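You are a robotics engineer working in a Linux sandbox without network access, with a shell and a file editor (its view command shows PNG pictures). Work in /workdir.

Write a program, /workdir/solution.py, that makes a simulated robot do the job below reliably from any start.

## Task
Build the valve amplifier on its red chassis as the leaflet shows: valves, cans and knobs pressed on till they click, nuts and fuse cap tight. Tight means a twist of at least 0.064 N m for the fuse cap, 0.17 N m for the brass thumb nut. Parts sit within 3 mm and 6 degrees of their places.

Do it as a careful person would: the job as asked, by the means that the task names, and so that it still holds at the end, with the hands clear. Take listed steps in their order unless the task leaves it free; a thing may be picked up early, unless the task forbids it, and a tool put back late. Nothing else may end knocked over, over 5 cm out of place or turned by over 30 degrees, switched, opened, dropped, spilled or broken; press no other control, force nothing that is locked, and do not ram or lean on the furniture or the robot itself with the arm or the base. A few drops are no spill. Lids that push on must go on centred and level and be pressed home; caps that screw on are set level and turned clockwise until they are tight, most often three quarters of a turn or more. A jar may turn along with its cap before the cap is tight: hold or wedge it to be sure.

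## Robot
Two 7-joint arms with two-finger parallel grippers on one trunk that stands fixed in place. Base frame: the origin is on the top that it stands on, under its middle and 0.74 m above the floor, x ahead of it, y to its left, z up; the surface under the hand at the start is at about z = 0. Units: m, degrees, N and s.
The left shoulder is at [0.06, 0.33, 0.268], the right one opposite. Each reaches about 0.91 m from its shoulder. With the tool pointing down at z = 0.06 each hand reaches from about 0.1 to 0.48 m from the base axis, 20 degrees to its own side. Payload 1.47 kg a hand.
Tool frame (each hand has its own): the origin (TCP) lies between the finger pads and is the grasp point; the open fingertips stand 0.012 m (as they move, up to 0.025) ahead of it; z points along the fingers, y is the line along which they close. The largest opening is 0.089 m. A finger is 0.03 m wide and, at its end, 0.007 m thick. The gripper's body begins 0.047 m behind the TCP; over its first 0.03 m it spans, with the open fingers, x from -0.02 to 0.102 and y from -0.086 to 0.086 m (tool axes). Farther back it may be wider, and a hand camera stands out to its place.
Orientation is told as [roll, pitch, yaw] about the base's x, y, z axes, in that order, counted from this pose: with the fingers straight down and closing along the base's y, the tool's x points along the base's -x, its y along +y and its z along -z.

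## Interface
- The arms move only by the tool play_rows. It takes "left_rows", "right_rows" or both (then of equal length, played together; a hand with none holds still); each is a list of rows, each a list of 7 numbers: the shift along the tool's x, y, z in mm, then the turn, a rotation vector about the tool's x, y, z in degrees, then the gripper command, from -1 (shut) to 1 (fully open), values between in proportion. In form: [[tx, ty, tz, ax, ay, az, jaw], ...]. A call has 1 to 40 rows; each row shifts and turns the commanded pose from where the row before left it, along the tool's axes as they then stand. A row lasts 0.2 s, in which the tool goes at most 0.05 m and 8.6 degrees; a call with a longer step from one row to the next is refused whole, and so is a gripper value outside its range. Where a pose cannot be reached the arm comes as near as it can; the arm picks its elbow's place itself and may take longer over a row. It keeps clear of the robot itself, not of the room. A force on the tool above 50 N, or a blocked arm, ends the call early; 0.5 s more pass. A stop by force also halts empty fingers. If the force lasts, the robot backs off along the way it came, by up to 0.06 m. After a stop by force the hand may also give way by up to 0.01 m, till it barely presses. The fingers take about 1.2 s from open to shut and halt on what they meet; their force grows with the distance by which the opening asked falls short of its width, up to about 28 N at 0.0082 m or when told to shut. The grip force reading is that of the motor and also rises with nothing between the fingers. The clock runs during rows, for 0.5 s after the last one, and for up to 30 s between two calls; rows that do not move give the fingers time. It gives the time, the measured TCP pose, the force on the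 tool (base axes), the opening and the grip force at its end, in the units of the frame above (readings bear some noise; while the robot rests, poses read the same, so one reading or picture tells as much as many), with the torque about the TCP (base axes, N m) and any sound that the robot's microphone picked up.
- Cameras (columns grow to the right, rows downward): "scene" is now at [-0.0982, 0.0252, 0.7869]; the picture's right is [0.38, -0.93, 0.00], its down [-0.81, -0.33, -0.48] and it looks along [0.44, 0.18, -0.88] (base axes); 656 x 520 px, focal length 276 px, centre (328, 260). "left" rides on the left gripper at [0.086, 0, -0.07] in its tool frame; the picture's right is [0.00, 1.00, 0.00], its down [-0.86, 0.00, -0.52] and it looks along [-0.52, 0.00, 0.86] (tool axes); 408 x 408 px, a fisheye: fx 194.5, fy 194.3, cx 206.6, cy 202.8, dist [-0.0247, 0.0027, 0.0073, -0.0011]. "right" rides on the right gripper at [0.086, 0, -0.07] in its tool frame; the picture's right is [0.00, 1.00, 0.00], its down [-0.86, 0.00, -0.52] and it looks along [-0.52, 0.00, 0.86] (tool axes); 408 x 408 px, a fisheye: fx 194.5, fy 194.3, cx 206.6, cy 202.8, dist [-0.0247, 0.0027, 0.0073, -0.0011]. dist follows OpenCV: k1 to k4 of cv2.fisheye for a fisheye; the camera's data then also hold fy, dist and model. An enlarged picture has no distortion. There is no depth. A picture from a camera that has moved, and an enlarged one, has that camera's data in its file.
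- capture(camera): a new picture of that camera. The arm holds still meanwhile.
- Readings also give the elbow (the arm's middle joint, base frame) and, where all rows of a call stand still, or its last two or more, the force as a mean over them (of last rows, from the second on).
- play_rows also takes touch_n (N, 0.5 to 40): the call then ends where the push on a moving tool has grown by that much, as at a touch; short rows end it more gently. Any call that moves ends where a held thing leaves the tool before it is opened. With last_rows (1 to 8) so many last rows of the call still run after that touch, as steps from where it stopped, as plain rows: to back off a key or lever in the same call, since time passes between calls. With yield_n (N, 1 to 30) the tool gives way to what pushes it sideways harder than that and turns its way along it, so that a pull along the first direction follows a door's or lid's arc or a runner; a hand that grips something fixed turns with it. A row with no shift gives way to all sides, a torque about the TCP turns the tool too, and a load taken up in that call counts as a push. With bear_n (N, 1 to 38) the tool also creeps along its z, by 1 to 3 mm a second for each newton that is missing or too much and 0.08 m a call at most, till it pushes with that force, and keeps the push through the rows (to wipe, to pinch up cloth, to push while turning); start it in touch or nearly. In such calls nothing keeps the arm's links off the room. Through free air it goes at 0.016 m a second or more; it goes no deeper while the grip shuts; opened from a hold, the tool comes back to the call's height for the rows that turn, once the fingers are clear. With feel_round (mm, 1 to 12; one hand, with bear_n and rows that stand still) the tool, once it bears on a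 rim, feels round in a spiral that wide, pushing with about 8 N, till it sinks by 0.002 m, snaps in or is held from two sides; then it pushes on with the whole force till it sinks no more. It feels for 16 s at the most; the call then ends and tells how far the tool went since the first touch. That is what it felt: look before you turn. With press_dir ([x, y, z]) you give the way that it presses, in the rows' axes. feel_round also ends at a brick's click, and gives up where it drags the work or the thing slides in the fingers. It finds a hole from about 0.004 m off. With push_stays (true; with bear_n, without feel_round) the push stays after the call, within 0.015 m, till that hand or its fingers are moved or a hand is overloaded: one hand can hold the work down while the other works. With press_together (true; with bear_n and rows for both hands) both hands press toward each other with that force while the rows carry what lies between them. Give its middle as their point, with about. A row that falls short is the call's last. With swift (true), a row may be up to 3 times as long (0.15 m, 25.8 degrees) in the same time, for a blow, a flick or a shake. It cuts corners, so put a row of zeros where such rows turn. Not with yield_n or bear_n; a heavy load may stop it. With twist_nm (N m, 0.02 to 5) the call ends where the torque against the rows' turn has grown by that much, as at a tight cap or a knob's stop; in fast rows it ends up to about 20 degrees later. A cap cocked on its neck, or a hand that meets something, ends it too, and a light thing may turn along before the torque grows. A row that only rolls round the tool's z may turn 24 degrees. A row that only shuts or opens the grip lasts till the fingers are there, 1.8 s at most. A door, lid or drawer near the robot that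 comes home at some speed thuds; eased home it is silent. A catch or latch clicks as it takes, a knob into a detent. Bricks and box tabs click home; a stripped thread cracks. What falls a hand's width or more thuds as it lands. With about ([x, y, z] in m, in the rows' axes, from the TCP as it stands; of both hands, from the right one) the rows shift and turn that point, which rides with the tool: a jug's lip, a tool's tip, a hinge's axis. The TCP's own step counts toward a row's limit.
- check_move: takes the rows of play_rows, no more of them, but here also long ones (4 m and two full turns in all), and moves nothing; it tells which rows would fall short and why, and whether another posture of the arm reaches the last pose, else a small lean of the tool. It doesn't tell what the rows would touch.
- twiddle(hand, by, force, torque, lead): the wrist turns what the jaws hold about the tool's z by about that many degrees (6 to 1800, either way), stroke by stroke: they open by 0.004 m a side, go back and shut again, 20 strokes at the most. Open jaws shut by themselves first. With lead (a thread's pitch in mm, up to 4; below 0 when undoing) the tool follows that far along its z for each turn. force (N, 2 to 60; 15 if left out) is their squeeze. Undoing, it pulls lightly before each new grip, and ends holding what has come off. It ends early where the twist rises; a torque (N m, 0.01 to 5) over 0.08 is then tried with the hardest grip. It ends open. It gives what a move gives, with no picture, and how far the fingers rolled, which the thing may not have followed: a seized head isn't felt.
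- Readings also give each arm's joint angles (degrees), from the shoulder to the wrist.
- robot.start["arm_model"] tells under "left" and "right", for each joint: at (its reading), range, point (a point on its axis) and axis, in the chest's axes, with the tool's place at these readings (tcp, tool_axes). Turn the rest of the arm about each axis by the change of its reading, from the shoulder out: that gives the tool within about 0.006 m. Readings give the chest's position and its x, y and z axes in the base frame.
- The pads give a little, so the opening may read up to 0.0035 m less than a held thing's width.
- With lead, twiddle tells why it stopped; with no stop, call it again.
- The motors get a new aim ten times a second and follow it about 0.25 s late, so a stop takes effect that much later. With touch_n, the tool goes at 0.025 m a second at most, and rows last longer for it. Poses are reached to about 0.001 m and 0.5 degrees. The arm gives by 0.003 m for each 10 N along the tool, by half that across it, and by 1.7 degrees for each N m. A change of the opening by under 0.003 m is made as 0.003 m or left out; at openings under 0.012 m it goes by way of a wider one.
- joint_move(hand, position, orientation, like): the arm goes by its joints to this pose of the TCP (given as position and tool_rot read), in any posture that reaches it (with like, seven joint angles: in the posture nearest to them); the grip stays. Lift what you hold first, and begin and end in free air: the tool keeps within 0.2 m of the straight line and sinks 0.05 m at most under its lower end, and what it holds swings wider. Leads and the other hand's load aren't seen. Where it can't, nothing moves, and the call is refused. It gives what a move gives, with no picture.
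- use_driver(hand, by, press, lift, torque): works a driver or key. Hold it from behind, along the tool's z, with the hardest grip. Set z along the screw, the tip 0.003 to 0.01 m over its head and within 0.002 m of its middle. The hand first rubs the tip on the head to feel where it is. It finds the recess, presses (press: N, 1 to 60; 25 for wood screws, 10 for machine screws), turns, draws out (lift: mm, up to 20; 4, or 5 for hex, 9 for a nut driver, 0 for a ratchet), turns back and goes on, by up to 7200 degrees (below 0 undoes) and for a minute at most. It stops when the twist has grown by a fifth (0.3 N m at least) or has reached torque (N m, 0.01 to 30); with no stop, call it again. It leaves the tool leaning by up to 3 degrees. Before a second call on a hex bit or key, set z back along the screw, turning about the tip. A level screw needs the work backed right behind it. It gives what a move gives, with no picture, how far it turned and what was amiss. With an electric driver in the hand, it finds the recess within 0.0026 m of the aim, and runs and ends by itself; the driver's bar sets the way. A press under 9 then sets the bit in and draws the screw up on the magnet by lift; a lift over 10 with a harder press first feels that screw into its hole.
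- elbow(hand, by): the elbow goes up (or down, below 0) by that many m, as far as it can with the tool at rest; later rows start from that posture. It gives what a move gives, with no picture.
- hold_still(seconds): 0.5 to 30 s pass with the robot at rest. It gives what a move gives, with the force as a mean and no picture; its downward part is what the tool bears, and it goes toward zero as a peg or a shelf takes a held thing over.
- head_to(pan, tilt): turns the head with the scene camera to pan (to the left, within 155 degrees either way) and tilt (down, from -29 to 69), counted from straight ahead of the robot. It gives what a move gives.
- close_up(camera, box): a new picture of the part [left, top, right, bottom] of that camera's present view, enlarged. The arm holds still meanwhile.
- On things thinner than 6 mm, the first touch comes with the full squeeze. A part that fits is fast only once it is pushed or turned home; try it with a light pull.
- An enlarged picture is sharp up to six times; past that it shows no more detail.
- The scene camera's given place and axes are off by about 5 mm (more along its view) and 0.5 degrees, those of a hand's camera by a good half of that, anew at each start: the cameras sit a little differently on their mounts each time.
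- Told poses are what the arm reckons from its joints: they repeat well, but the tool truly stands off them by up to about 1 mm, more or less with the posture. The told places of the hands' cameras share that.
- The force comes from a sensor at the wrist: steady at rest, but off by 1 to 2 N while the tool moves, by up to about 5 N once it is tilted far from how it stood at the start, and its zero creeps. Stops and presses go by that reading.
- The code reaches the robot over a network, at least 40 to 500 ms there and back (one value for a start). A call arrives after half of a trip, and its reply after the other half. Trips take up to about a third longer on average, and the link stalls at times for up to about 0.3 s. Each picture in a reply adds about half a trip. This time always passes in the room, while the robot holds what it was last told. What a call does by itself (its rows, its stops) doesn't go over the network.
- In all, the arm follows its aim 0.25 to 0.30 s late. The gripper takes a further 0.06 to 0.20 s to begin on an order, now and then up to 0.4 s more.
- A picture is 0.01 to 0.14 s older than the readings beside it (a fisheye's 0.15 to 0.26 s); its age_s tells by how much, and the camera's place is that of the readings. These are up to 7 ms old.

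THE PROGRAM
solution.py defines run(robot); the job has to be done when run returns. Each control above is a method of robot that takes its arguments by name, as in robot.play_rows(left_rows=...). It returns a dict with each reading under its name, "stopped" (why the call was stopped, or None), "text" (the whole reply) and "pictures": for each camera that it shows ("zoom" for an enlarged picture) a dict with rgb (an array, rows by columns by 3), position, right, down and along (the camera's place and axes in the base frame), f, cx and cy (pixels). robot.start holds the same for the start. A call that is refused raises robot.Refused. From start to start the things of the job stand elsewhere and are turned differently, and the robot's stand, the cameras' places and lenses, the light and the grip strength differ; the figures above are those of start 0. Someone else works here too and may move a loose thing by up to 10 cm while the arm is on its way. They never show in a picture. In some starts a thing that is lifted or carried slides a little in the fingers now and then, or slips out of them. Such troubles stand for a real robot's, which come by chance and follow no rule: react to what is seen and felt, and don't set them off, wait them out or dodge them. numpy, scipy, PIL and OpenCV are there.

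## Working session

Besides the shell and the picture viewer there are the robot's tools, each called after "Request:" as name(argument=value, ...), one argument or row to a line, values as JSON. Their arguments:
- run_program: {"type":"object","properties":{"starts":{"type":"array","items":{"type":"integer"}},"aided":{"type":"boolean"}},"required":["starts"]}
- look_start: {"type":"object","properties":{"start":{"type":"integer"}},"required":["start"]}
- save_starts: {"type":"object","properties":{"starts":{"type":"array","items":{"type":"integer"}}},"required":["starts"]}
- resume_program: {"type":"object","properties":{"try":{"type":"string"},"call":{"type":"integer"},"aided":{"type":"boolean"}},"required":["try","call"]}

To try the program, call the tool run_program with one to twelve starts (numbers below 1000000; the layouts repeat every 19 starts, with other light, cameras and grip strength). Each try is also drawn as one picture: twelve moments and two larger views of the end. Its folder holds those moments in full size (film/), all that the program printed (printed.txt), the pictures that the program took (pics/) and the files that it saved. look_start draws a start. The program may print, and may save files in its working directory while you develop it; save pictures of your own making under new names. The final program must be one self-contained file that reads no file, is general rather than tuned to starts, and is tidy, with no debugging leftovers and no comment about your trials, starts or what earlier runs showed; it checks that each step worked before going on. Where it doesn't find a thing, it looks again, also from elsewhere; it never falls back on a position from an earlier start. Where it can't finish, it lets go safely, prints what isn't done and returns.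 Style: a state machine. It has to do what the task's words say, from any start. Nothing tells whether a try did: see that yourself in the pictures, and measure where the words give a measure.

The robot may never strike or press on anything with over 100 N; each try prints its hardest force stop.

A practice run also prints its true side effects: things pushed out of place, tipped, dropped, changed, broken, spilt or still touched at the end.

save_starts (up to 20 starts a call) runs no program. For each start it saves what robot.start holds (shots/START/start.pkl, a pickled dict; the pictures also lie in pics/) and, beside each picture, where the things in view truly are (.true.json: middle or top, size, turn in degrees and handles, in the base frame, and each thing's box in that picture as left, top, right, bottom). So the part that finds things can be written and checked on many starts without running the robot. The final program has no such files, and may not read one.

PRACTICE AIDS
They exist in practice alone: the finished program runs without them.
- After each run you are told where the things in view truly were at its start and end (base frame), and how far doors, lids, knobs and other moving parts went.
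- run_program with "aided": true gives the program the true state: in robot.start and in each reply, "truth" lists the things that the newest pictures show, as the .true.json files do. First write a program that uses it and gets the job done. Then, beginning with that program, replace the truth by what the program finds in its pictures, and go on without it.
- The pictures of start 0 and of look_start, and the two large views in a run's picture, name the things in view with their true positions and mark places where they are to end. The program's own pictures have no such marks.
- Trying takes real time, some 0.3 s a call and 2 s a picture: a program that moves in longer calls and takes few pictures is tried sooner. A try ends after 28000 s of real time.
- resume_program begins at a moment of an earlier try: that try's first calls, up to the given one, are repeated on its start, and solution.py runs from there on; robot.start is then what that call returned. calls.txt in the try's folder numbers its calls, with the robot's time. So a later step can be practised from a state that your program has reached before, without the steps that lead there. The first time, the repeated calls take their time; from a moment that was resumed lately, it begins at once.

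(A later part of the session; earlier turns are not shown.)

```bash
cd /workdir/dev/src; wc -l *; cat 40_bench.py
```

```text
   146 00_head.py
   252 10_robot.py
   132 20_chassis.py
   214 30_parts.py
   255 35_vision.py
   147 40_bench.py
   267 50_motion.py
   138 55_eyes.py
   352 60_plan.py
   501 70_job.py
  2404 total
# ---------------------------------------------------------------------------------------------- the job

@dataclass(frozen=True, eq=False)
class Step:
    """One part to be fitted. Heights are those of the part's centre, in mm."""
    name: str
    kind: Round | Plate
    site: tuple         # on the chassis
    entry: float        # the greatest height at which the part can meet something
    seat: float         # its height when it is home, or for a screwed part when its thread starts
    push: float         # N, enough to make it enter its hole
    clicks: bool = False
    twist: float = 0.0  # N m, with a margin over what counts as tight
    thread: float = 0.0  # how far it goes down as it is screwed on

    @property
    def hover(self):
        """How far above its seat the part is held for a last look, in metres."""
        return (self.entry - self.seat + 20) * MM


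LEAFLET = (Step("rectifier", RECTIFIER, RECTIFIER_SOCKET, 92, 82, 20, clicks=True),
           Step("first power valve", POWER_VALVE, POWER_SOCKETS[0], 98, 88, 20, clicks=True),
           Step("second power valve", POWER_VALVE, POWER_SOCKETS[1], 98, 88, 20, clicks=True),
           Step("first small valve", SMALL_VALVE, SMALL_SOCKETS[0], 83, 75, 20, clicks=True),
           Step("second small valve", SMALL_VALVE, SMALL_SOCKETS[1], 83, 75, 20, clicks=True),
           Step("first can", CAN, SMALL_SOCKETS[0], 137, 77, 8, clicks=True),
           Step("second can", CAN, SMALL_SOCKETS[1], 137, 77, 8, clicks=True),
           Step("guard", GUARD, (0, -5), 156, 138, 6),
           Step("first nut", NUT, POSTS[0], 160, 154, 5, twist=0.25, thread=6),
           Step("second nut", NUT, POSTS[1], 160, 154, 5, twist=0.25, thread=6),
           Step("fuse", FUSE, FUSE_HOLDER, 74, 61, 3),
           Step("fuse cap", CAP, FUSE_HOLDER, 93, 69, 5, twist=0.12, thread=3),
           Step("middle knob", KNOB, DIALS[1], 70, 58, 8, clicks=True),
           Step("left knob", KNOB, DIALS[0], 70, 58, 8, clicks=True),
           Step("right knob", KNOB, DIALS[2], 70, 58, 8, clicks=True))

BACK_WALL = box([0.75, 0, 0.5], [0.3, 3, 1])
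SHELF = box([0.65, 0, 0.8], [0.4, 3, 0.4])   # it overhangs the back of the bench


class Bench:
    """What is known to stand on the bench."""

    def __init__(self, arms):
        self.columns = [rod([0, 0, 0], [0, 0, 0.04], 0.06), MAST, *(arm.column() for arm in arms)]
        self.chassis = self.leaflet = self.cloth = None
        self.lost = True     # whether the chassis has yet to be found, or found again
        self.boards = {}
        self.loose = []
        self.mistaken = []   # parts that a close look did not bear out
        self.strictness = 1  # the share of the usual agreement that is asked of a part; less for one that stays missing
        self.fitted = []     # the steps whose parts stand in their places

    def seated(self, step):
        axis = heading(self.chassis.yaw) if step.kind is GUARD else UP
        return Part(step.kind, self.chassis.at([*step.site, step.seat]), axis)

    def needed(self, kind):
        return sum(step.kind is kind for step in LEAFLET if step not in self.fitted)

    def standing(self, but=None):
        """The leaflet and the amplifier; room for them all over if they are yet to be found."""
        leaflet = self.leaflet or box([0.6, 0.19, 0.135], [0.28, 0.5, 0.27])
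        if self.lost:
            return [leaflet, box([0.3, 0.2, 0.08], [0.4, 0.7, 0.16])]
        fitted = [self.seated(step) for step in self.fitted if step is not but]
        return [leaflet, *self.chassis.solids(), *(solid for part in fitted for solid in part.solids())]

    def tall_solids(self, but=None):
        return self.columns + self.standing(but)

    def solids(self, but=None):
        """Everything, but for one loose part or the part of one step."""
        things = [*self.boards.values(), *(part for part in self.loose if part is not but)]
        return [BACK_WALL, SHELF, *self.tall_solids(but), *(solid for thing in things for solid in thing.solids()),
                *filter(None, [self.cloth])]

    def hides(self, centre, eye):
        """Whether the amplifier is in the way from an eye to a part."""
        return clearance(np.linspace(eye, centre, 40, axis=-2)[..., :30, :], self.tall_solids()).min(-1) < 0.001

    def in_stands(self, kind):
        """The places on the boards in which a part of the kind may have been left standing."""
        board, stands, foot = {FUSE: (VALVE_BOARD, slice(0, 1), 0.009), RECTIFIER: (VALVE_BOARD, slice(1, 4), 0.011),
                               POWER_VALVE: (VALVE_BOARD, slice(1, 4), 0.011),
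                               SMALL_VALVE: (CAN_BOARD, slice(0, 2), 0.013)}.get(kind, (None, None, None))
        if board not in self.boards:
            return []
        return [Part(kind, stand.centre * [1, 1, 0] + (foot + kind.length / 2) * UP, UP, kind.sure)
                for stand in self.boards[board].solids()[1:][stands]]

    def note_boards(self, patch):
        self.cloth = patch.cloth() or self.cloth
        for kind in BOARDS:
            board = patch.candidates(kind)[0]
            if board.score > kind.sure:
                self.boards[kind] = Part(kind, board.centre * [1, 1, 0] + BOARD / 2 * UP, heading(bearing(board.axis)))

    def over_deck(self, point):
        return point[2] > DECK * MM and self.chassis.solids()[0].distance(point * [1, 1, 0] + 0.02 * UP) < 0

    def patch(self, views, middle, half):
        """A patch of the bench, of the deck or of the top of what stands on the deck, by where its middle is."""
        _, body, *fixtures = self.standing()
        boards = [solid for board in self.boards.values() for solid in board.solids() if solid.half[1] > 0.05]
        if middle[2] > TOPS * MM:
            return Patch(views, middle, half, [*boards, body, *fixtures], self.columns)
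        if self.over_deck(middle):
            return Patch(views, middle, half, [*boards, body], fixtures[:2] + self.columns)
        return Patch(views, middle, half, boards, [body, *self.columns])

    def believes(self, part):
        return part.score >= self.strictness * part.kind.sure

    def note_parts(self, patch, kinds):
        """Replaces what is known of these kinds in a patch of the bench by what it shows."""
        found = []
        for kind in kinds:
            expected = [part for part in self.loose + self.in_stands(kind) if part.kind is kind and patch.holds(part)]
            found += patch.candidates(kind, expected)
        found = [part for part in found if not any(part.kind is other.kind and overlap(part, other) for other in self.mistaken)]
        kept = [part for part in self.loose if not (part.kind in kinds and patch.holds(part))]
        self.loose = []
        for part in sorted(found + kept, key=lambda part: part.kind.sure - part.score):
            alike = sum(other.kind is part.kind and other not in kept for other in self.loose)
            if (self.believes(part) and (part in kept or alike < self.needed(part.kind))
                    and not any(overlap(part, other) for other in self.loose)):
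                self.loose.append(part)

    def note_again(self, part, found):
        """Replaces a part by the best of those that a close look found near it, and gives that; or None."""
        self.loose = [other for other in self.loose if other is not part]
        for seen in found:
            if self.believes(seen) and (overlap(seen, part) or not any(overlap(seen, other) for other in self.loose)):
                self.loose.append(seen)
                return seen
        self.mistaken.append(part)
        return None


def overlap(a, b):
    """Whether two parts take up the same room, so that they cannot both be there."""
    def core(part):
        return part.centre + np.linspace(-0.4, 0.4, 9)[:, None] * part.kind.length * part.axis

    return min(a.distance(core(b)).min(), b.distance(core(a)).min()) < 0.002
```

```bash
cd /workdir/dev/src; sed -n 1,420p 70_job.py
```

```text
# ---------------------------------------------------------------------------------------------- the state machine

class State(Enum):
    """Each state is carried out by the method of Job that has its name, which gives the next state."""
    SURVEY = auto()
    CHOOSE = auto()
    SEARCH = auto()
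    INSPECT = auto()
    PICK = auto()
    CLEAR_WAY = auto()
    DRAG = auto()
    DECIDE = auto()
    PASS_OVER = auto()
    PUT_DOWN = auto()
    FIT = auto()
    PRESS_ON_TOP = auto()
    TIGHTEN = auto()
    RECOVER = auto()
    FINISH = auto()
    DONE = auto()


PATIENCE = 14      # setbacks in one step before the job is given up
MISSES = 3         # tries with one grip before the part is put down and taken anew
LIGHT = 3          # N, just enough to keep a part in touch
SPLAY = 0.17 * MM  # how far the arm gives outward for each newton that it presses down with
CIRCLES = np.arange(0, 3.1, 0.6) * MM
SURVEYED = (RECTIFIER, POWER_VALVE, SMALL_VALVE, CAN, GUARD, NUT, CAP, KNOB)


class Job:
    def __init__(self, robot):
        self.rig = Rig(robot)
        self.bench = Bench(self.rig.arms.values())
        self.mover = Mover(self.rig, self.bench)
        self.eyes = Eyes(self.rig, self.bench, self.mover)
        self.to_do = list(LEAFLET)
        self.surveyed = False
        self.setbacks = 0             # in this step
        self.misses = 0               # tries at fitting the part or passing it on since this hand took it
        self.planner = None
        self.part = None              # the loose part that is being gone for
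        self.hand = self.hold = None  # who holds it, and how
        self.last_seen = None         # where a part went missing
        self.places = []              # where a missing part is yet to be looked for

    def run(self):
        state = State.SURVEY
        while state is not State.DONE:
            try:
                state = getattr(self, state.name.lower())()
            except (Setback, ValueError, cv2.error) as setback:
                self.setbacks += 1
                print(f"{self.to_do[0].name if self.to_do else 'finish'}: {setback}")
                state = State.RECOVER if self.setbacks < PATIENCE + 4 else State.DONE
        print("Not done: " + ", ".join(step.name for step in self.to_do) if self.to_do else "The amplifier is built.")

    # ------------------------------------------------------------------ holding and letting go

    def take(self, hand, hold):
        self.hand, self.hold = hand, hold
        self.mover.load[hand] = hold.skin()

    def grips(self, hand, width):
        return -0.005 < self.rig.opening(hand) - width < 0.003

    def check_grip(self):
        if not self.grips(self.hand, self.hold.width):
            raise Setback("the part has slipped")

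    def look_at_hold(self):
        """Checks the grip and how the part lies in it. Gives the distance by which the part has slid."""
        self.check_grip()
        before = self.hold.centre
        self.take(self.hand, self.eyes.check_hold(self.hand, self.hold))
        return np.linalg.norm(self.hold.centre - before)

    def let_go(self):
        self.rig.grip(self.hand, min(max(self.hold.width, self.rig.opening(self.hand)) + RELEASE, FULL_OPENING))
        self.mover.load[self.hand], self.hold = NO_POINTS, None

    def step_done(self):
        self.to_do.pop(0)
        self.setbacks, self.planner, self.last_seen, self.places, self.bench.strictness = 0, None, None, [], 1
        return State.CHOOSE

    # ------------------------------------------------------------------ finding

    def survey(self):
        sightings = [self.eyes.find_chassis()]
        for side in SIDES:
            self.eyes.calibrate(nearer_hand(side), sightings)
            self.eyes.survey(side, 0.22, SURVEYED)
        self.bench.loose += self.bench.in_stands(FUSE)
        self.surveyed, self.setbacks = True, 0
        return State.CHOOSE

    def choose(self):
        if not self.to_do:
            return State.FINISH
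        step = self.to_do[0]
        if self.planner is None or self.planner.step is not step:
            self.planner = Planner(self.rig, self.bench, self.mover, step.kind, step)
        if step in self.bench.fitted:
            return State.TIGHTEN
        alike = [part for part in self.bench.loose if part.kind is step.kind]
        if not alike or len(alike) < self.bench.needed(step.kind) and (self.places or self.last_seen is not None):
            return State.SEARCH
        self.part = max(alike, key=lambda part: part.score + 0.5 * self.bench.over_deck(part.centre))
        return State.INSPECT

    def search(self):
        """Looks for a missing part in one more place: near where it was last, then all over, from new sides each time."""
        bench, kind = self.bench, self.to_do[0].kind
        if not self.places:
            if self.last_seen is None:
                bench.mistaken, bench.strictness = [], max(0.7, bench.strictness - 0.1)
            self.places = [(side, 0.22) for side in (*SIDES, MIDDLE)] + [(bench.chassis.at([0, 0, z + 1]), 0.15) for z in (DECK, TOPS)]
            if self.last_seen is not None:
                self.places.sort(key=lambda place: np.linalg.norm((place[0] - self.last_seen)[:2]))
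                self.places.insert(2 * bench.over_deck(self.last_seen), (self.last_seen * [1, 1, 0], 0.13))
            self.places += [(place, 0.22) for place in OUTSKIRTS]
            self.last_seen = None
        self.eyes.survey(*self.places.pop(0), [kind], 60 * self.setbacks)
        if not self.places and not any(part.kind is kind for part in bench.loose):
            raise Setback(f"no {kind.name} was found")
        return State.CHOOSE

    def inspect(self):
        seen = self.eyes.inspect(self.part)
        if seen is None:
            self.last_seen = self.part.centre
            return State.CHOOSE
        moved, self.part = np.linalg.norm(seen.centre - self.part.centre), seen
        return State.PICK if moved < 0.015 else State.INSPECT

    # ------------------------------------------------------------------ handling

    def pick(self):
        """Takes the part up. Where the ground leaves them little of it, the fingers go on till they touch the ground."""
        rig, part = self.rig, self.part
        for hand, hold, opening, pose in itertools.islice(self.planner.picks(part), 8):
            self.mover.make_room(hand, part.centre)
            rig.jaws[hand] = opening
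            up = upward(pose[1])
            hover = lifted(pose, (part.skin() @ up).max() + 0.012 - (placed(finger_points(opening), *pose) @ up).min())
            if self.mover.go(hand, hover, [pose, lifted(pose, 0.05)]):
                break
        else:
            return State.CLEAR_WAY
        self.planner.tried.append(pose)
        beyond = 0.01 if hold.is_skimpy(*pose) else 0.0
        if short := self.mover.feel_way(hand, lifted(pose, -beyond)):
            if short > beyond + 0.003:
                raise Setback("the fingers met something on their way to the part")
            rig.shift(hand, MM * UP)
        rig.grip(hand, 0)
        if not self.grips(hand, hold.width):
            part.score = part.kind.sure
            raise Setback("the fingers did not close on the part as they should")
        self.bench.loose.remove(part)
        self.misses, self.planner.origin = 0, self.planner.origin or part
        self.take(hand, hold if beyond else hold.as_taken(part, *rig.pose(hand)))
        rig.shift(hand, 0.05 * UP)
        self.check_grip()
        return State.DECIDE

    def clear_way(self):
        """Goes for the neighbour that keeps the fingers from the part, to use it or to put it aside."""
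        bench, skin = self.bench, self.part.skin()
        everything = bench.loose
        for other in sorted(everything, key=lambda other: other.distance(skin).min()):
            if other is not self.part and other.distance(skin).min() < 0.05:
                bench.loose = [part for part in everything if part is not other]
                helps = any(self.planner.picks(self.part))
                bench.loose = everything
                if helps and self.setbacks < PATIENCE:
                    if other.kind is not self.part.kind:
                        self.planner = Planner(self.rig, bench, self.mover, other.kind)
                    self.part, self.setbacks = other, self.setbacks + 1
                    return State.INSPECT
        self.part.score, self.planner.leeway = self.part.kind.sure, min(self.planner.leeway + MM, 0.003)
        if self.planner.leeway > MM and self.setbacks < PATIENCE:
            return State.DRAG
        raise Setback(f"the fingers cannot get at the {self.part.kind.name}")

    def drag(self):
        """Draws a part that the fingers cannot get round out into the open."""
        rig, part = self.rig, self.part
        for hand, pose, shift in self.planner.drags(part):
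            self.mover.make_room(hand, part.centre)
            rig.jaws[hand] = 0
            if self.mover.go(hand, lifted(pose, 0.015), [pose, (pose[0] + shift, pose[1])]):
                break
        else:
            raise Setback(f"the {part.kind.name} cannot be drawn out")
        self.planner.tried.append(pose)
        self.mover.feel_way(hand, lifted(pose, -0.005))
        self.hand, (p, R) = hand, rig.pose(hand)
        self.press(LIGHT, rig.rows(hand, line((p, R), (p + shift, R), 0.003, 8)))
        rig.shift(hand, 0.05 * UP)
        part.centre = part.centre + 0.7 * shift
        self.setbacks += 1
        return State.INSPECT

    def decide(self):
        fitting = self.planner.fittings(self.hand, self.hold)[0]
        passing = self.planner.passing_costs(self.hand, self.hold[None]).min()
        if min(fitting, passing) > self.planner.putting_costs(self.hold) or self.misses >= MISSES or self.setbacks >= PATIENCE:
            return State.PUT_DOWN
        return State.FIT if fitting <= passing else State.PASS_OVER

    def pass_over(self):
        """The other hand takes the part by its top, so that it can hold it upright."""
        rig, giver, taker = self.rig, self.hand, OTHER[self.hand]
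        self.misses += 1
        for hold, poses in itertools.islice(self.planner.handovers(giver, self.hold), 8):
            rig.jaws[taker] = hold.width + 0.024
            axis = poses[giver][1] @ self.hold.axis
            waiting = poses[taker][0] + 0.07 * axis, poses[taker][1]
            if (self.mover.go(giver, poses[giver], [drawn_back(poses[giver], 0.06)])
                    and self.mover.go(taker, waiting, [poses[taker]], meeting=True)):
                break
        else:
            self.planner.rule_out_passing(giver, self.hold)
            raise Setback("the hands found no way to meet")
        slid = self.look_at_hold()
        if slid > 0.007 or slid > 0.002 and hold.pad_span()[0] < self.hold.pad_span()[1] + 0.001:
            raise Setback("the part has slid in the fingers")
        part = self.hold.part(*rig.pose(giver))
        p, R = hold.aimed(poses[taker][1], part)
        rig.move(taker, p + (hold.kind.length / 2 - hold.pad_span()[0] + 0.008) * part.axis, R)
        if short := self.mover.feel_way(taker, (p, R)):
            if short > 0.004:
                raise Setback("the second hand met something on its way to the part")
            rig.shift(taker, MM * part.axis)
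        rig.grip(taker, 0)
        if not self.grips(taker, hold.width):
            raise Setback("the second hand did not get hold of the part")
        self.let_go()
        self.take(taker, hold.as_taken(part, *rig.pose(taker)))
        self.misses = 0
        rig.move(giver, *drawn_back(rig.pose(giver), 0.06))
        self.check_grip()
        return State.DECIDE

    def put_down(self):
        rig, hand = self.rig, self.hand
        for pose in itertools.islice(self.planner.resting_places(hand, self.hold), 12):
            if self.mover.go(hand, lifted(pose, 0.03), [pose]):
                break
        else:
            raise Setback("found nowhere to put the part down")
        self.planner.tried.append(pose)
        if self.mover.feel_way(hand, lifted(pose, -0.008)) > 0.02 and self.setbacks < PATIENCE:
            raise Setback("the part met something before it was down")
        self.bench.loose.append(replace(self.hold.part(*rig.pose(hand)), score=self.hold.kind.sure + 1))
        self.let_go()
        rig.move(hand, *lifted(rig.pose(hand), 0.05))
        self.setbacks += 1
        return State.CHOOSE if self.setbacks < PATIENCE else State.FINISH

    # ------------------------------------------------------------------ fitting

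    def fit(self):
        rig, hand, step = self.rig, self.hand, self.planner.step
        self.eyes.check_chassis(hand)
        self.mover.make_room(hand, self.bench.seated(step).centre)
        pose = self.reach_place()
        slid = self.look_at_hold()
        pose = self.hold.aimed(pose[1], self.bench.seated(step))
        if slid > 0.003 and not self.planner.has_room(hand, self.hold, pose):
            raise Setback("the part has slid in the fingers")
        self.mover.feel_way(hand, lifted(pose, step.hover - 0.016))
        self.misses, rig.clicked = self.misses + 1, False
        self.planner.tried.append(pose)
        self.feel_home(pose)
        if step.kind is GUARD:
            self.swing_onto_studs()
        if rig.clicked if step.clicks else self.seated():
            self.let_go()
            return self.leave_fitted()
        if step.kind is KNOB:
            self.look_at_hold()
            if self.in_hole():
                return State.PRESS_ON_TOP
        raise Setback("the part did not go home")

    def press_on_top(self):
        """A knob that is on its shaft, but slides in the fingers before it clicks, is pressed with their shut tips."""
        rig, hand, knob = self.rig, self.hand, self.bench.seated(self.planner.step)
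        self.let_go()
        self.bench.loose.append(knob)
        rig.shift(hand, 0.035 * UP)
        rig.grip(hand, 0)
        R = rig.pose(hand)[1]
        tips = finger_points(0) @ R.T
        pose = knob.centre + KNOB.length / 2 * UP - tips[tips[:, 2] < tips[:, 2].min() + MM].mean(0), R
        if not self.mover.feel_way(hand, lifted(pose, 0.008)):
            self.mover.feel_way(hand, pose)
            self.push((23, 30, 38))
        if not rig.clicked:
            raise Setback("the part did not go home")
        self.bench.loose.remove(knob)
        return self.leave_fitted()

    def leave_fitted(self):
        step = self.planner.step
        self.bench.fitted.append(step)
        self.planner.tried.clear()
        self.rig.shift(self.hand, 0.05 * UP)
        return State.TIGHTEN if step.twist else self.step_done()

    def reach_place(self):
        """Takes the part to just over its place, if need be by way of the parking place. Gives the tool's pose for the seat."""
        hand = self.hand
        for _ in range(2):
            for pose in self.planner.fittings(hand, self.hold)[1]:
                if self.mover.go(hand, lifted(pose, self.planner.step.hover), [lifted(pose, -0.003)]):
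                    return pose
            self.mover.park(hand)
        self.planner.rule_out(hand, self.hold)
        raise Setback(f"the {hand} hand cannot get to the place")

    def press(self, force, rows, **options):
        down = [float(v) for v in -UP @ self.rig.pose(self.hand)[1]]
        return self.rig.play(self.hand, rows, bear_n=force, press_dir=down, **options)

    def above_seat(self):
        return self.hold.part(*self.rig.pose(self.hand)).centre[2] - self.planner.step.seat * MM

    def in_hole(self):
        return self.above_seat() < (0.0055 if self.planner.step.clicks else 0.003)

    def feel_home(self, pose):
        """Sets the part down and tries whether it goes home. Till it does, it is moved round in ever wider circles,
        so lightly that its foot follows; the controller's firmer search, which may tip it, comes last."""
        rig, hand, step = self.rig, self.hand, self.planner.step
        self.press(LIGHT, [rig.row(hand)] * int(step.hover / 0.002))
        for radius in (*CIRCLES, None):
            p, R = rig.pose(hand)
            if self.above_seat() < -0.008:   # it has tipped or slid in the fingers
                self.misses = MISSES
                return
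            if radius is None:
                self.press(min(step.push, 8), [rig.row(hand)] * 3, feel_round=4 if self.misses == 1 else 5)
                self.straighten(pose)
            elif radius:
                self.press(LIGHT, rig.rows(hand, [(p + radius * way, R) for way in heading(np.arange(0, 361, 30.0))] + [(p, R)]))
            self.push([step.push])
            if step.clicks and self.in_hole():
                self.push((23, 28) if radius is not None else (23, 28, 33))
            if rig.clicked if step.clicks else self.in_hole():
                return

    def straighten(self, pose):
        """Brings a hand that has strayed in feeling round back over the seat."""
        p, R = self.rig.pose(self.hand)
        strayed = (p - pose[0]) * [1, 1, 0]
        if np.linalg.norm(strayed) > 0.002:
            self.press(LIGHT, self.rig.rows(self.hand, line((p, R), (p - strayed + MM * unit(strayed), pose[1]), MM, 1)))

    def push(self, forces):
        """Presses with each of the forces in turn, till there is a click or the fingers slide, and then eases off."""
        rig, hand = self.rig, self.hand
        (p, R), before = rig.pose(hand), LIGHT
        inward = unit((rig.arms[hand].foot - p) * [1, 1, 0]) @ R
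        for force in (*forces, LIGHT):
            if force != before and (force == LIGHT or not rig.clicked and rig.pose(hand)[0][2] > p[2] - 0.01):
                self.press(force, [rig.row(hand, SPLAY * (force - before) / 2 * inward)] * 2 + [rig.row(hand)])
                before = force

    def seated(self):
        """Whether the held part is in its seat, as the hand feels or, as it may have slid, as the camera sees."""
        self.check_grip()
        seat = self.planner.step.seat
        return self.sits(self.hold, seat) or self.sits(self.eyes.check_hold(self.hand, self.hold), seat)

    def sits(self, hold, height):
        """Whether a part that is held so stands straight in its place, at this height in mm.
        The guard and the fuse cannot go lower than their seats; if they seem to, they have only slid in the fingers."""
        part, seated = hold.part(*self.rig.pose(self.hand)), self.bench.seated(self.planner.step)
        return ((-0.01 if hold.kind in (GUARD, FUSE) else -0.0035) < part.centre[2] - height * MM < 0.0035
                and np.linalg.norm((part.centre - seated.centre)[:2]) < 0.006 and abs(part.axis @ seated.axis) > 0.98)

    def swing_onto_studs(self):
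        """With one end on its stud, the guard is swung to and fro about it till the other end drops too."""
        for post in POSTS:
            if not self.in_hole():
                self.swing(self.bench.chassis.at([*post, 0]), 0.2 * np.r_[1:4, 4:-5:-1, -2, 0], self.planner.step.push)

    def swing(self, pivot, angles, force, **options):
        return self.press(force, self.rig.rows(self.hand, swung(self.rig.pose(self.hand), pivot, angles)), **options)

    def reach_for_turning(self):
        """Puts open fingers round the part. Gives their hold on it, and where and how long their strokes are."""
        rig = self.rig
        self.eyes.check_chassis(self.hand)
        for hand, hold, start, angle in itertools.islice(self.planner.strokes(), 30):
            centre = hold.part(*start).centre
            self.mover.make_room(hand, centre)
            rig.jaws[hand] = hold.width + RELEASE
            if self.mover.go(hand, lifted(start, 0.025), swung(start, centre, np.linspace(0, angle, 4))):
                self.hand = hand
                self.planner.tried.append(start)
                if self.mover.feel_way(hand, start) > 0.003:
                    raise Setback("the fingers met something on their way to the part")
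                return hold, start, angle
        raise Setback("no hand can get at the part to turn it")

    def tighten(self):
        """Turns the part clockwise stroke by stroke, bearing lightly on it, till it is felt to stand the twist."""
        hold, start, angle = self.reach_for_turning()
        rig, hand, step = self.rig, self.hand, self.planner.step
        stiff, tight, total = False, False, 0
        while not tight and total < 3600:
            slack = self.twist(hold)
            rig.grip(hand, 0)
```

```bash
cd /workdir/dev/src; sed -n 420,501p 70_job.py; cat 55_eyes.py
```

```text
            rig.grip(hand, 0)
            if not self.grips(hand, hold.width):
                self.bench.fitted.remove(step)
                self.last_seen = rig.pose(hand)[0]
                raise Setback("the part is not in its place")
            if stiff:
                stiff, tight = False, self.winds_up(hold, min(angle, 30), slack + step.twist)
            else:
                angles = np.linspace(0, angle, int(angle / 8.3) + 2)[1:]
                stiff = self.swing(hold.part(*rig.pose(hand)).centre, angles, 4, twist_nm=step.twist)
            if not tight:
                start, turned = self.swing_back(hold, start, 22 if angle > 100 else 8)
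                total += max(turned, 10)
        self.hold = hold
        home = tight and self.sits(self.eyes.check_hold(hand, hold), step.seat - step.thread)
        self.let_go()
        rig.shift(hand, 0.04 * UP)
        if not home:
            raise Setback("the part is not screwed home")
        return self.step_done()

    def twist(self, hold):
        """The torque that the wrist reads about the axis of a part that is held so."""
        rig, R = self.rig, self.rig.pose(self.hand)[1]
        return (rig.torque(self.hand) @ R - np.cross(hold.centre, rig.force(self.hand) @ R)) @ hold.axis

    def winds_up(self, hold, angle, twist):
        """Turns on by little steps, for the angle at most. Tells whether the part then stands the twist at rest."""
        for _ in range(int(angle / 1.5)):
            pose = self.rig.pose(self.hand)
            self.rig.follow(self.hand, swung(pose, hold.part(*pose).centre, [1.5] * 3))
            if self.twist(hold) > twist:
                return True
        return False

    def swing_back(self, hold, start, pace):
        """Opens the fingers and takes them back to the start of a stroke, which is moved along their closing line
        to where the part has drawn them. Gives that start, and the angle of the stroke."""
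        rig, hand = self.rig, self.hand
        p, R = rig.pose(hand)
        start = start[0] + R[:, 1] * ((hold.part(p, R).centre - hold.part(*start).centre) @ R[:, 1]), start[1]
        turned = (bearing(start[1][:, 1]) - bearing(R[:, 1]) + 10) % 360 - 10
        rig.grip(hand, hold.width + RELEASE)
        angles = np.linspace(0, -turned, int(abs(turned) / pace) + 2)[1:]
        rig.follow(hand, swung(rig.pose(hand), hold.part(*rig.pose(hand)).centre, angles), swift=True)
        rig.move(hand, *start)
        return start, turned

    # ------------------------------------------------------------------ troubles, and the end

    def recover(self):
        """Frees both hands, and goes on from how things stand.
        Every third time it does so from the parking places, and after a look at where the boards are now."""
        rig, afresh = self.rig, self.setbacks % 3 == 0
        if self.hold is not None and rig.grip(self.hand, 0) < 0.0012:
            self.last_seen, self.places = rig.pose(self.hand)[0], []
            self.let_go()
        for hand in sorted(OTHER, key=lambda hand: hand == self.hand):
            if not self.mover.parked(hand):
                self.mover.back_off(hand)
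        if afresh:
            self.mover.park_both()
        if self.surveyed and self.bench.lost and self.setbacks < PATIENCE:
            self.eyes.find_chassis()
        if self.hold is not None:
            if not self.grips(self.hand, self.hold.width):
                return State.PUT_DOWN
            self.look_at_hold()
            return State.DECIDE
        if self.setbacks >= PATIENCE or not self.to_do:
            return State.FINISH
        if afresh and self.part in self.bench.loose:
            self.eyes.survey(min(SIDES, key=lambda side: np.linalg.norm(side - self.part.centre)), 0.22, [])
        return State.CHOOSE if self.surveyed else State.SURVEY

    def finish(self):
        self.mover.park_both()
        return State.DONE


def run(robot):
    Job(robot).run()
# ---------------------------------------------------------------------------------------------- looking round

SIDES = (np.array([0.25, -0.12, 0]), np.array([0.29, 0.5, 0]))
MIDDLE = np.array([0.28, 0.22, 0])
OUTSKIRTS = (np.array([0.25, -0.45, 0]), np.array([0.28, 0.8, 0]), np.array([0.1, 0.0, 0]))


def corners(middle, half):
    return middle + half * np.array([[-1, -1, 0], [-1, 1, 0], [1, -1, 0], [1, 1, 0]])


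def nearer_hand(point):
    return "left" if point[1] > 0.17 else "right"


class Eyes:
    """Keeps the picture of the bench up to date by looking at it with the hand cameras."""

    def __init__(self, rig, bench, mover):
        self.rig, self.bench, self.mover = rig, bench, mover

    def view(self, hand, middle, half):
        """A view of a level square, less what the robot, the leaflet and the amplifier hide of it."""
        rig, bench = self.rig, self.bench
        tiles = corners(middle, half / 2) if half > 0.15 else [middle]
        pictures = [rig.photograph(hand, corners(tile, half / np.sqrt(len(tiles)) + 0.005)) for tile in tiles]
        view = View(pictures, rig.cameras[hand], middle, half, np.clip(half / 200, 0.0003, 0.0007))
        for points in (*np.split(finger_points(rig.opening(hand)), 2), BODY_POINTS[BODY_POINTS[:, 0] < 0.04]):
            view.hide(placed(points, *rig.pose(hand)))
        arms = rig.arms[hand].links(rig.joints(hand))[:2] + rig.arms[OTHER[hand]].links(rig.joints(OTHER[hand]))
        for solid in bench.tall_solids() + [replace(link, half=link.half * [0.8, 0.8, 1]) for link in arms]:
            points = solid.surface(0.02)
            view.hide(points if solid is bench.leaflet else points[points[:, 2] > max(middle[2], (DECK - 1) * MM)])
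        return view

    def views(self, middle, half, azimuth, slant, distance):
        """Two views of a level square from opposite sides."""
        hand, views = nearer_hand(middle), []
        marks = np.vstack([middle, corners(middle, 0.6 * half)])
        if (self.rig.pose(hand)[0] - middle) @ heading(azimuth) < 0:
            azimuth += 180
        for side in (azimuth, azimuth + 180):
            self.mover.look_at(hand, marks, side, slant, distance, side if half > 0.15 else None)
            views.append(self.view(hand, middle, half))
        if half > 0.15:
            self.rig.cameras[hand].wood = np.mean([view.wood for view in views], 0)
        return views

    def survey(self, middle, half, kinds, azimuth=0):
        """Finds the parts of these kinds on a square of the bench or of the amplifier."""
        views = self.views(middle, half, azimuth, 16 if half > 0.15 else 24, max(2 * half, 0.27))
        if half > 0.15:
            self.bench.note_boards(Patch(views, middle, half))
        self.bench.note_parts(self.bench.patch(views, middle, half), kinds)

    def inspect(self, part):
        """A close look at both ends of a part. Gives the part as it is seen then, or None if it is not there."""
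        half = part.kind.length / 2 + 0.025
        across_arm = bearing(part.centre - self.rig.arms[nearer_hand(part.centre)].foot) + 90
        azimuth = bearing(part.axis) if abs(part.axis[2]) < 0.8 and part.kind is not GUARD else across_arm
        views = self.views(part.centre, min(half, 0.15), azimuth, 28, max(0.22, 2 * half))
        patch = self.bench.patch(views, part.centre, half)
        return self.bench.note_again(part, map(patch.settled, patch.candidates(part.kind, [part])))

    def find_chassis(self):
        """Looks for the red chassis from high up, and for the leaflet behind it; its dials tell how it is turned."""
        rig, bench = self.rig, self.bench
        bench.lost = True
        for middle, azimuth in itertools.product((MIDDLE, *SIDES), (180, 90)):
            hand = next((who for who in OTHER if len(self.mover.load[who])), "left" if middle[1] > 0.3 else "right")
            self.mover.look_at(hand, corners(middle, 0.1), azimuth, 15, 0.475, azimuth)
            ahead = middle + [0.05, 0, 0]
            view = View([rig.photograph(hand, corners(ahead + 0.04 * UP, 0.21))], rig.cameras[hand], ahead, 0.36, 0.001)
            bench.leaflet = bench.leaflet or find_leaflet(view)
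            if bench.leaflet:
                view.hide(bench.leaflet.surface(0.05))
            for _, (x, y, _), yaw in Patch([view], middle, 0.2).rectangles("red", 0.27, 0.17, DECK * MM)[:2]:
                guess = Chassis(x, y, yaw)
                if len(self.mover.load[hand]):
                    self.face_dials(hand, guess)
                sighting = self.sighting(hand, guess, np.arange(-6, 7, 2))
                if len(sighting[2]) >= 2:
                    chassis, miss = fit_chassis(guess, [sighting], rig.cameras, False)
                    if miss < 0.002:
                        bench.chassis, bench.lost = chassis, False
                        return sighting
        raise Setback("the chassis was not found")

    def sighting(self, hand, chassis, turns=(0,)):
        picture = self.rig.photograph(hand, chassis.dial_strip())
        return hand, picture, find_dials(picture, self.rig.cameras[hand].error, chassis, turns)

    def face_dials(self, hand, chassis):
        self.mover.look_at(hand, chassis.dial_marks(), chassis.yaw - 90, 12, 0.26, strict=16, field=40)

    def calibrate(self, hand, sightings):
        """Sees the dials from three sides, which tells where the camera truly sits on the hand."""
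        marks = self.bench.chassis.dial_marks()
        outward = bearing(marks.mean(0) - self.rig.arms[hand].foot)
        for turn, slant, distance in ((-100, 5, 0.25), (0, 18, 0.33), (100, 5, 0.25)):
            self.mover.look_at(hand, marks, outward + turn, slant, distance, outward + turn)
            sightings.append(self.sighting(hand, self.bench.chassis))
        if sum(len(dials) for _, _, dials in sightings[-3:]) < 6:
            raise Setback("the dials did not show")
        self.bench.chassis, miss = fit_chassis(self.bench.chassis, sightings, self.rig.cameras, True)
        if miss > 0.003:
            raise Setback("the chassis was moved while it was being measured")

    def check_chassis(self, hand):
        """Takes a new look at the dials, as the chassis stands loose."""
        bench = self.bench
        for _ in range(2):
            self.face_dials(hand, bench.chassis)
            sighting = self.sighting(hand, bench.chassis, (0, -2, 2))
            if len(sighting[2]) >= 2:
                seen, miss = fit_chassis(bench.chassis, [sighting], self.rig.cameras, False)
                if miss < 0.001:
                    bench.chassis, bench.lost = bench.chassis.updated(seen), False
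                    return
            self.find_chassis()
        raise Setback("the dials did not show")

    def check_hold(self, hand, hold):
        """How the part lies in the fingers now, as the hand's own camera sees it; it may have slid or tipped."""
        (p, R), camera, kind = self.rig.pose(hand), self.rig.cameras[hand], hold.kind
        centre, eye = p + R @ hold.centre, p + R @ camera.place
        if self.bench.hides(centre, eye):
            return hold
        half, axes = min(kind.length / 2 + kind.radius / 2, 0.045) + 0.012, frame(eye - centre, R[:, 1])
        view = View([self.rig.photograph(hand, corners(0, half) @ axes.T + centre)], camera, centre, half, half / 200, axes)
        changes = np.zeros((1, 3))
        for blur, step, counts, keep in ((1, 1, (8, 6, 3), 8), (0.5, 0.4, (2, 2, 2), 3), (0.3, 0.15, (2, 2, 2), 1)):
            around = np.stack(grid(*(np.arange(-count, count + 1) for count in counts)), 1) * step * [1.4, 1.4, 4]
            changes = (changes[:, None] + around).reshape(-1, 3)
            tried = hold.slipped(changes)
            scores = agreement(kind, p + tried.centre @ R.T, tried.axis @ R.T, [view], blur * MM, 0) - hold.toll(changes)
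            changes = changes[np.argsort(-scores)[:keep]]
        return hold.slipped(changes[0]) if scores.max() > 0.26 and marked(changes[0]) else hold
```

```bash
cd /workdir/dev/src; cat 30_parts.py
```

```text
# ---------------------------------------------------------------------------------------------- the parts

# ranges of lightness, yellowness and redness (see tones and likeness), counted from those of the wooden bench top
COLOURS = {"wood": ((-1.0, 9), (-0.15, 0.17), (-0.16, 0.09)), "mat": ((-2.6, -0.5), (-9, -0.46), (-0.3, 0.03)),
           "green": ((-9, 9), (-9, 0.0), (-9, -0.33)), "dark": ((-9, -1.05), (-0.54, 0.7), (-0.3, 0.14)),
           "steel": ((-1.1, 9), (-0.47, -0.15), (-0.1, 0.1)), "cream": ((-0.7, 9), (-0.38, -0.1), (-0.12, 0.04)),
           "brown": ((-1.3, 9), (-0.3, 9), (0.1, 0.33)), "brass": ((-9, 9), (0.14, 9), (-9, -0.07)),
           "red": ((-9, 9), (-9, 9), (0.25, 9))}
COLOUR_RANGES = np.array(list(COLOURS.values()), np.float32)
BOARD = 0.009   # the height of the boards that the parts are laid out on


def spread_over(weights, count):
    """Indices of that many samples, spread evenly by weight."""
    sums = np.cumsum(weights, dtype=float)
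    return np.searchsorted(sums, (np.arange(count) + 0.5) / count * sums[-1])


@dataclass(frozen=True, eq=False)
class Round:
    """A kind of round part. Its profile runs from the middle of its foot to the middle of its top, each corner as
    (radius in mm, height in mm, colour of the face that ends there, whether the corner shows as a line)."""
    name: str
    colour: str
    profile: tuple
    rests: tuple   # the tilts at which it may come to rest
    sure: float    # the agreement with the pictures from which it counts as found
    doubt: float = 0.0   # how much more it takes if it seems to stand on end, as then it looks like many a thing

    @cached_property
    def corners(self):
        corners = np.array([(0, 0)] + [corner[:2] for corner in self.profile]) * MM
        return corners - [0, corners[:, 1].max() / 2]

    @cached_property
    def radius(self):
        return self.corners[:, 0].max()

    @cached_property
    def length(self):
        return 2 * self.corners[:, 1].max()

    def radius_at(self, z):
        return np.interp(z, self.corners[:, 1] + 1e-7 * np.arange(len(self.corners)), self.corners[:, 0], -1, -1)

    def underside(self, axes):
        """For each axis, the lowest points of the profile's corners and the two flanks, counted from the centre."""
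        down = unit(axes * axes[:, 2:] - UP)[:, None]
        flank = self.radius * np.cross(down, axes[:, None])
        return np.hstack([self.corners[:, :1] * down + self.corners[:, 1:] * axes[:, None], flank, -flank])

    def solids(self, centre, axis):
        return [rod(centre + low * axis, centre + high * axis, max(a, b))
                for (a, low), (b, high) in itertools.pairwise(self.corners) if high - low > MM]

    def struck(self, points, direction):
        """Whether rays from the points pass through it."""
        path = points[:, None] + np.arange(0.5 * MM, self.length + self.radius, 0.7 * MM)[:, None] * direction
        return (np.hypot(path[..., 0], path[..., 1]) < self.radius_at(path[..., 2]) - 0.25 * MM).any(1)

    def aspect(self, slant):
        """Even samples of the lines and faces that show to an eye in the x-z plane, at the slant from the axis:
        points on the lines, the ways across them, which of them are outline, points on faces, their colours."""
        eye = rotation([0, slant, 0]) @ UP
        ring = heading(np.arange(1.0, 360, 2))
        steps = np.diff(self.corners, axis=0)
        normals = [n * ring - m * UP for m, n in unit(steps)]
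        lines, faces = [], []
        for k, (_, _, colour, sharp) in enumerate(self.profile):
            radius, z = np.linspace(*self.corners[k:k + 2], 2 * int(np.linalg.norm(steps[k]) / MM) + 3)[1::2].T
            length = np.linalg.norm(steps[k]) / len(z)
            points = radius[:, None, None] * ring + z[:, None, None] * UP
            facing = normals[k] @ eye
            if colour:
                area = radius[:, None] * length * np.maximum(facing, 0)
                faces.append(np.c_[area.ravel(), points.reshape(-1, 3), np.full(area.size, list(COLOURS).index(colour))])
            for j in np.flatnonzero((facing * np.roll(facing, 1) < 0)):
                tangent = unit(steps[k, 0] * ring[j] + steps[k, 1] * UP) * length
                lines.append(np.c_[points[:, j], np.tile([*tangent, *normals[k][j]], (len(z), 1))])
            if k + 1 < len(steps):
                beyond, (radius, z) = normals[k + 1] @ eye, self.corners[k + 1]
                shows = (facing * beyond < 0) | (bool(sharp) & (np.maximum(facing, beyond) > 0))
                lines.append(np.c_[radius * ring + z * UP, np.cross(UP, ring) * radius * np.radians(2),
                                   normals[k] + normals[k + 1]][shows])
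        points, tangents, outward = np.split(np.vstack(lines), 3, 1)
        across = np.cross(tangents, eye)
        chosen = spread_over(np.linalg.norm(across, axis=1) * ~self.struck(points, eye), 72)
        points, across = points[chosen], unit(across[chosen] * np.sum(across * outward, 1)[chosen, None])
        outline = ~self.struck(points + MM * across - self.radius * eye, eye) & ~self.struck(points + MM * across, -eye)
        faces = np.vstack(faces)
        faces = faces[spread_over(faces[:, 0], 401)]
        faces = faces[spread_over(~self.struck(faces[:, 1:4], eye), 48)]
        return np.float32(points), np.float32(across), outline, np.float32(faces[:, 1:4]), faces[:, 4].astype(int)

    @cached_property
    def aspects(self):
        return [np.array(column) for column in zip(*(self.aspect(slant) for slant in np.arange(2, 181, 4)))]

    def showing(self, axes, toward):
        """For each pose, its own axes and its aspect to an eye in the given direction."""
        slant = (angle_between(axes, toward) / 4.001).astype(int)
        return frame(axes, toward + 1e-6), [column[slant] for column in self.aspects]


@dataclass(frozen=True, eq=False)
class Plate:
    """A kind of flat thing, with its axis along its x. All in mm, and counted from its centre."""
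    name: str
    colour: str
    size: tuple
    rim: float           # the width of its wooden rim
    holes: tuple = ()    # x, y, radius
    stands: tuple = ()   # x, y, radius, top
    blocks: tuple = ()   # x, y, length, width, top
    sure: float = 1.3
    roll: float = 0.0    # degrees about its length
    rests = (90,)
    doubt = 0.0

    @property
    def length(self):
        return self.size[0] * MM

    @property
    def radius(self):
        return self.size[1] * MM / 2

    def underside(self, axes):
        return np.linspace(-0.4, 0.4, 5)[:, None] * self.length * axes[:, None] - self.size[2] * MM / 2 * UP

    def axes(self, axis):
        return frame(UP - axis * axis[..., 2:], axis) @ rotation([self.roll, 0, 0])

    def solids(self, centre, axis):
        axes = self.axes(axis)
        return ([Solid(centre, axes, np.array(self.size) * MM / 2)]
                + [rod(centre + axes @ [x, y, 0] * MM, centre + axes @ [x, y, top] * MM, radius * MM)
                   for x, y, radius, top in self.stands]
                + [Solid(centre + axes @ [x, y, top / 2] * MM, axes, np.array([*size, top]) * MM / 2)
                   for x, y, *size, top in self.blocks])

    @cached_property
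    def aspect(self):
        half = np.array(self.size) / 2 - [self.rim, self.rim, 0]
        sides, ring = heading(np.arange(4) * 90.0), heading(np.arange(0, 360, 30.0))
        lines = [[*((side + along * np.cross(UP, side) + UP) * half), *side, 1] for side in sides
                 for along in np.linspace(-0.9, 0.9, int(np.abs(np.cross(UP, side)) @ half / 5) + 4)]
        lines += [[*(radius * way + [x, y, top]), *way, 0] for way in ring
                  for x, y, radius, top in self.stands + tuple((*hole, half[2]) for hole in self.holes)]
        faces = [[x * half[0], y * half[1], half[2], list(COLOURS).index(self.colour)]
                 for x in np.linspace(-0.95, 0.95, 12) for y in (-0.8, -0.6, 0.6, 0.8)]
        faces += [[*(0.8 * radius * way + [x, y, top]), list(COLOURS).index("wood")]
                  for x, y, radius, top in self.stands for way in ring]
        lines, faces = np.float32(lines), np.float32(faces)
        return lines[:, :3] * MM, lines[:, 3:6], lines[:, 6] > 0, faces[:, :3] * MM, faces[:, 3].astype(int)

    def showing(self, axes, toward):
        """As for a round part. Where it has no rim, the outline of a side that faces the eye is its lower edge."""
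        own, (points, across, outline, *faces) = self.axes(axes), self.aspect
        facing = outline & (self.rim == 0) & (np.einsum("ni,nij->nj", toward, own) @ across.T > 0)
        return own, (points - np.float32(facing[..., None] * self.size[2] * MM * UP), across, outline, *faces)


def valve(name, base, radius, length):
    """A valve with a base that is 1.2 mm wider all round than its glass."""
    pins = (9.5, 0, "steel", 0), (9.5, 11.5, "steel", 0)
    foot = (radius, 11.5, base, 1), (radius, 28.5, base, 1), (radius - 1.2, 28.5, base, 0)
    glass = (radius - 1.2, length - 13.5, "dark", 0), (radius - 4, length - 6.5, "dark", 0), (0, length, "dark", 0)
    return Round(name, "dark", pins + foot + glass, (90, 0), 0.78, 0.15)


RECTIFIER = valve("rectifier", "brown", 14.7, 71)
POWER_VALVE = valve("power valve", "dark", 15.6, 83)
SMALL_VALVE = Round("small valve", "dark", ((6, 0, "steel", 0), (6, 7, "steel", 0), (10.3, 7, "dark", 1), (10.3, 44, "dark", 0),
                                            (7.5, 50, "dark", 0), (0, 56, "dark", 0)), (90, 0), 0.88, 0.5)
CAN = Round("screening can", "steel", ((12.5, 0, None, 1), (14.2, 0, None, 1), (14.2, 63, "steel", 1), (5.5, 63, None, 1),
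                                       (0, 63, None, 0)), (90, 0, 180), 1.15, 0.15)
CAP = Round("fuse cap", "dark", ((7, 0, "dark", 1), (11, 0, None, 1), (11, 12, "dark", 0), (11.5, 12.5, "dark", 0),
                                 (11.5, 31, "dark", 0), (10.5, 32, "dark", 1), (0, 32, None, 0)), (90, 0, 180), 1.15)
KNOB = Round("knob", "cream", ((3.3, 0, "dark", 1), (11.5, 0, "cream", 1), (11.5, 12, "cream", 0), (10.3, 19, "cream", 1),
                               (8.3, 19, "cream", 1), (0, 19, "steel", 0)), (0, 30, 90, 180), 1.2)
NUT = Round("thumb nut", "brass", ((3, 0, "dark", 1), (6, 0, "brass", 1), (6, 4, "brass", 0), (12, 4, "brass", 1),
                                   (12, 14, "brass", 1), (3, 14, "brass", 1), (0, 14, "dark", 0)), (0, 25, 50, 90, 180), 1.2)
FUSE = Round("fuse", "steel", ((3.1, 0, "steel", 1), (3.1, 6, "steel", 1), (3.1, 26, None, 1), (3.1, 32, "steel", 1),
                               (0, 32, "steel", 0)), (90, 0), 0.8)
GUARD = Plate("valve guard", "steel", (260, 38, 6), 0,
              holes=(*((27 * k, 0, 7.9) for k in range(-3, 4)), *((x, 0, 3.5) for x, _ in POSTS)))
VALVE_BOARD = Plate("valve board", "mat", (219, 263, 9), 6.5, blocks=((75, -84, 50, 8, 12.5), (75, 84, 50, 8, 12.5)),
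                    stands=((-70, 80, 11, 17.5), (5, 80, 17.3, 17.5), (5, 0, 17.3, 17.5), (5, -80, 17.3, 17.5)))
CAN_BOARD = Plate("can board", "mat", (219, 209, 9), 6.5, stands=((0, 0, 13.7, 16.5), (0, -75, 13.7, 16.5)))
LEAD_BOARD = Plate("lead board", "steel", (251, 251, 9), 6.5, blocks=((0, 0, 200, 200, 12),), sure=1.0)
BOARDS = (VALVE_BOARD, CAN_BOARD, LEAD_BOARD)


@dataclass(eq=False)
class Part:
    kind: Round | Plate
    centre: np.ndarray
    axis: np.ndarray   # from its foot to its top
    score: float = 0.0
    roll: float = 0.0  # of the guard, if it has fallen on something

    @property
    def shape(self):
        return replace(self.kind, roll=self.roll) if self.roll else self.kind

    def solids(self):
        return self.shape.solids(self.centre, self.axis)

    def skin(self, step=0.005):
        return np.vstack([solid.surface(step) for solid in self.solids()])

    def distance(self, points):
        return clearance(points, self.solids())
```

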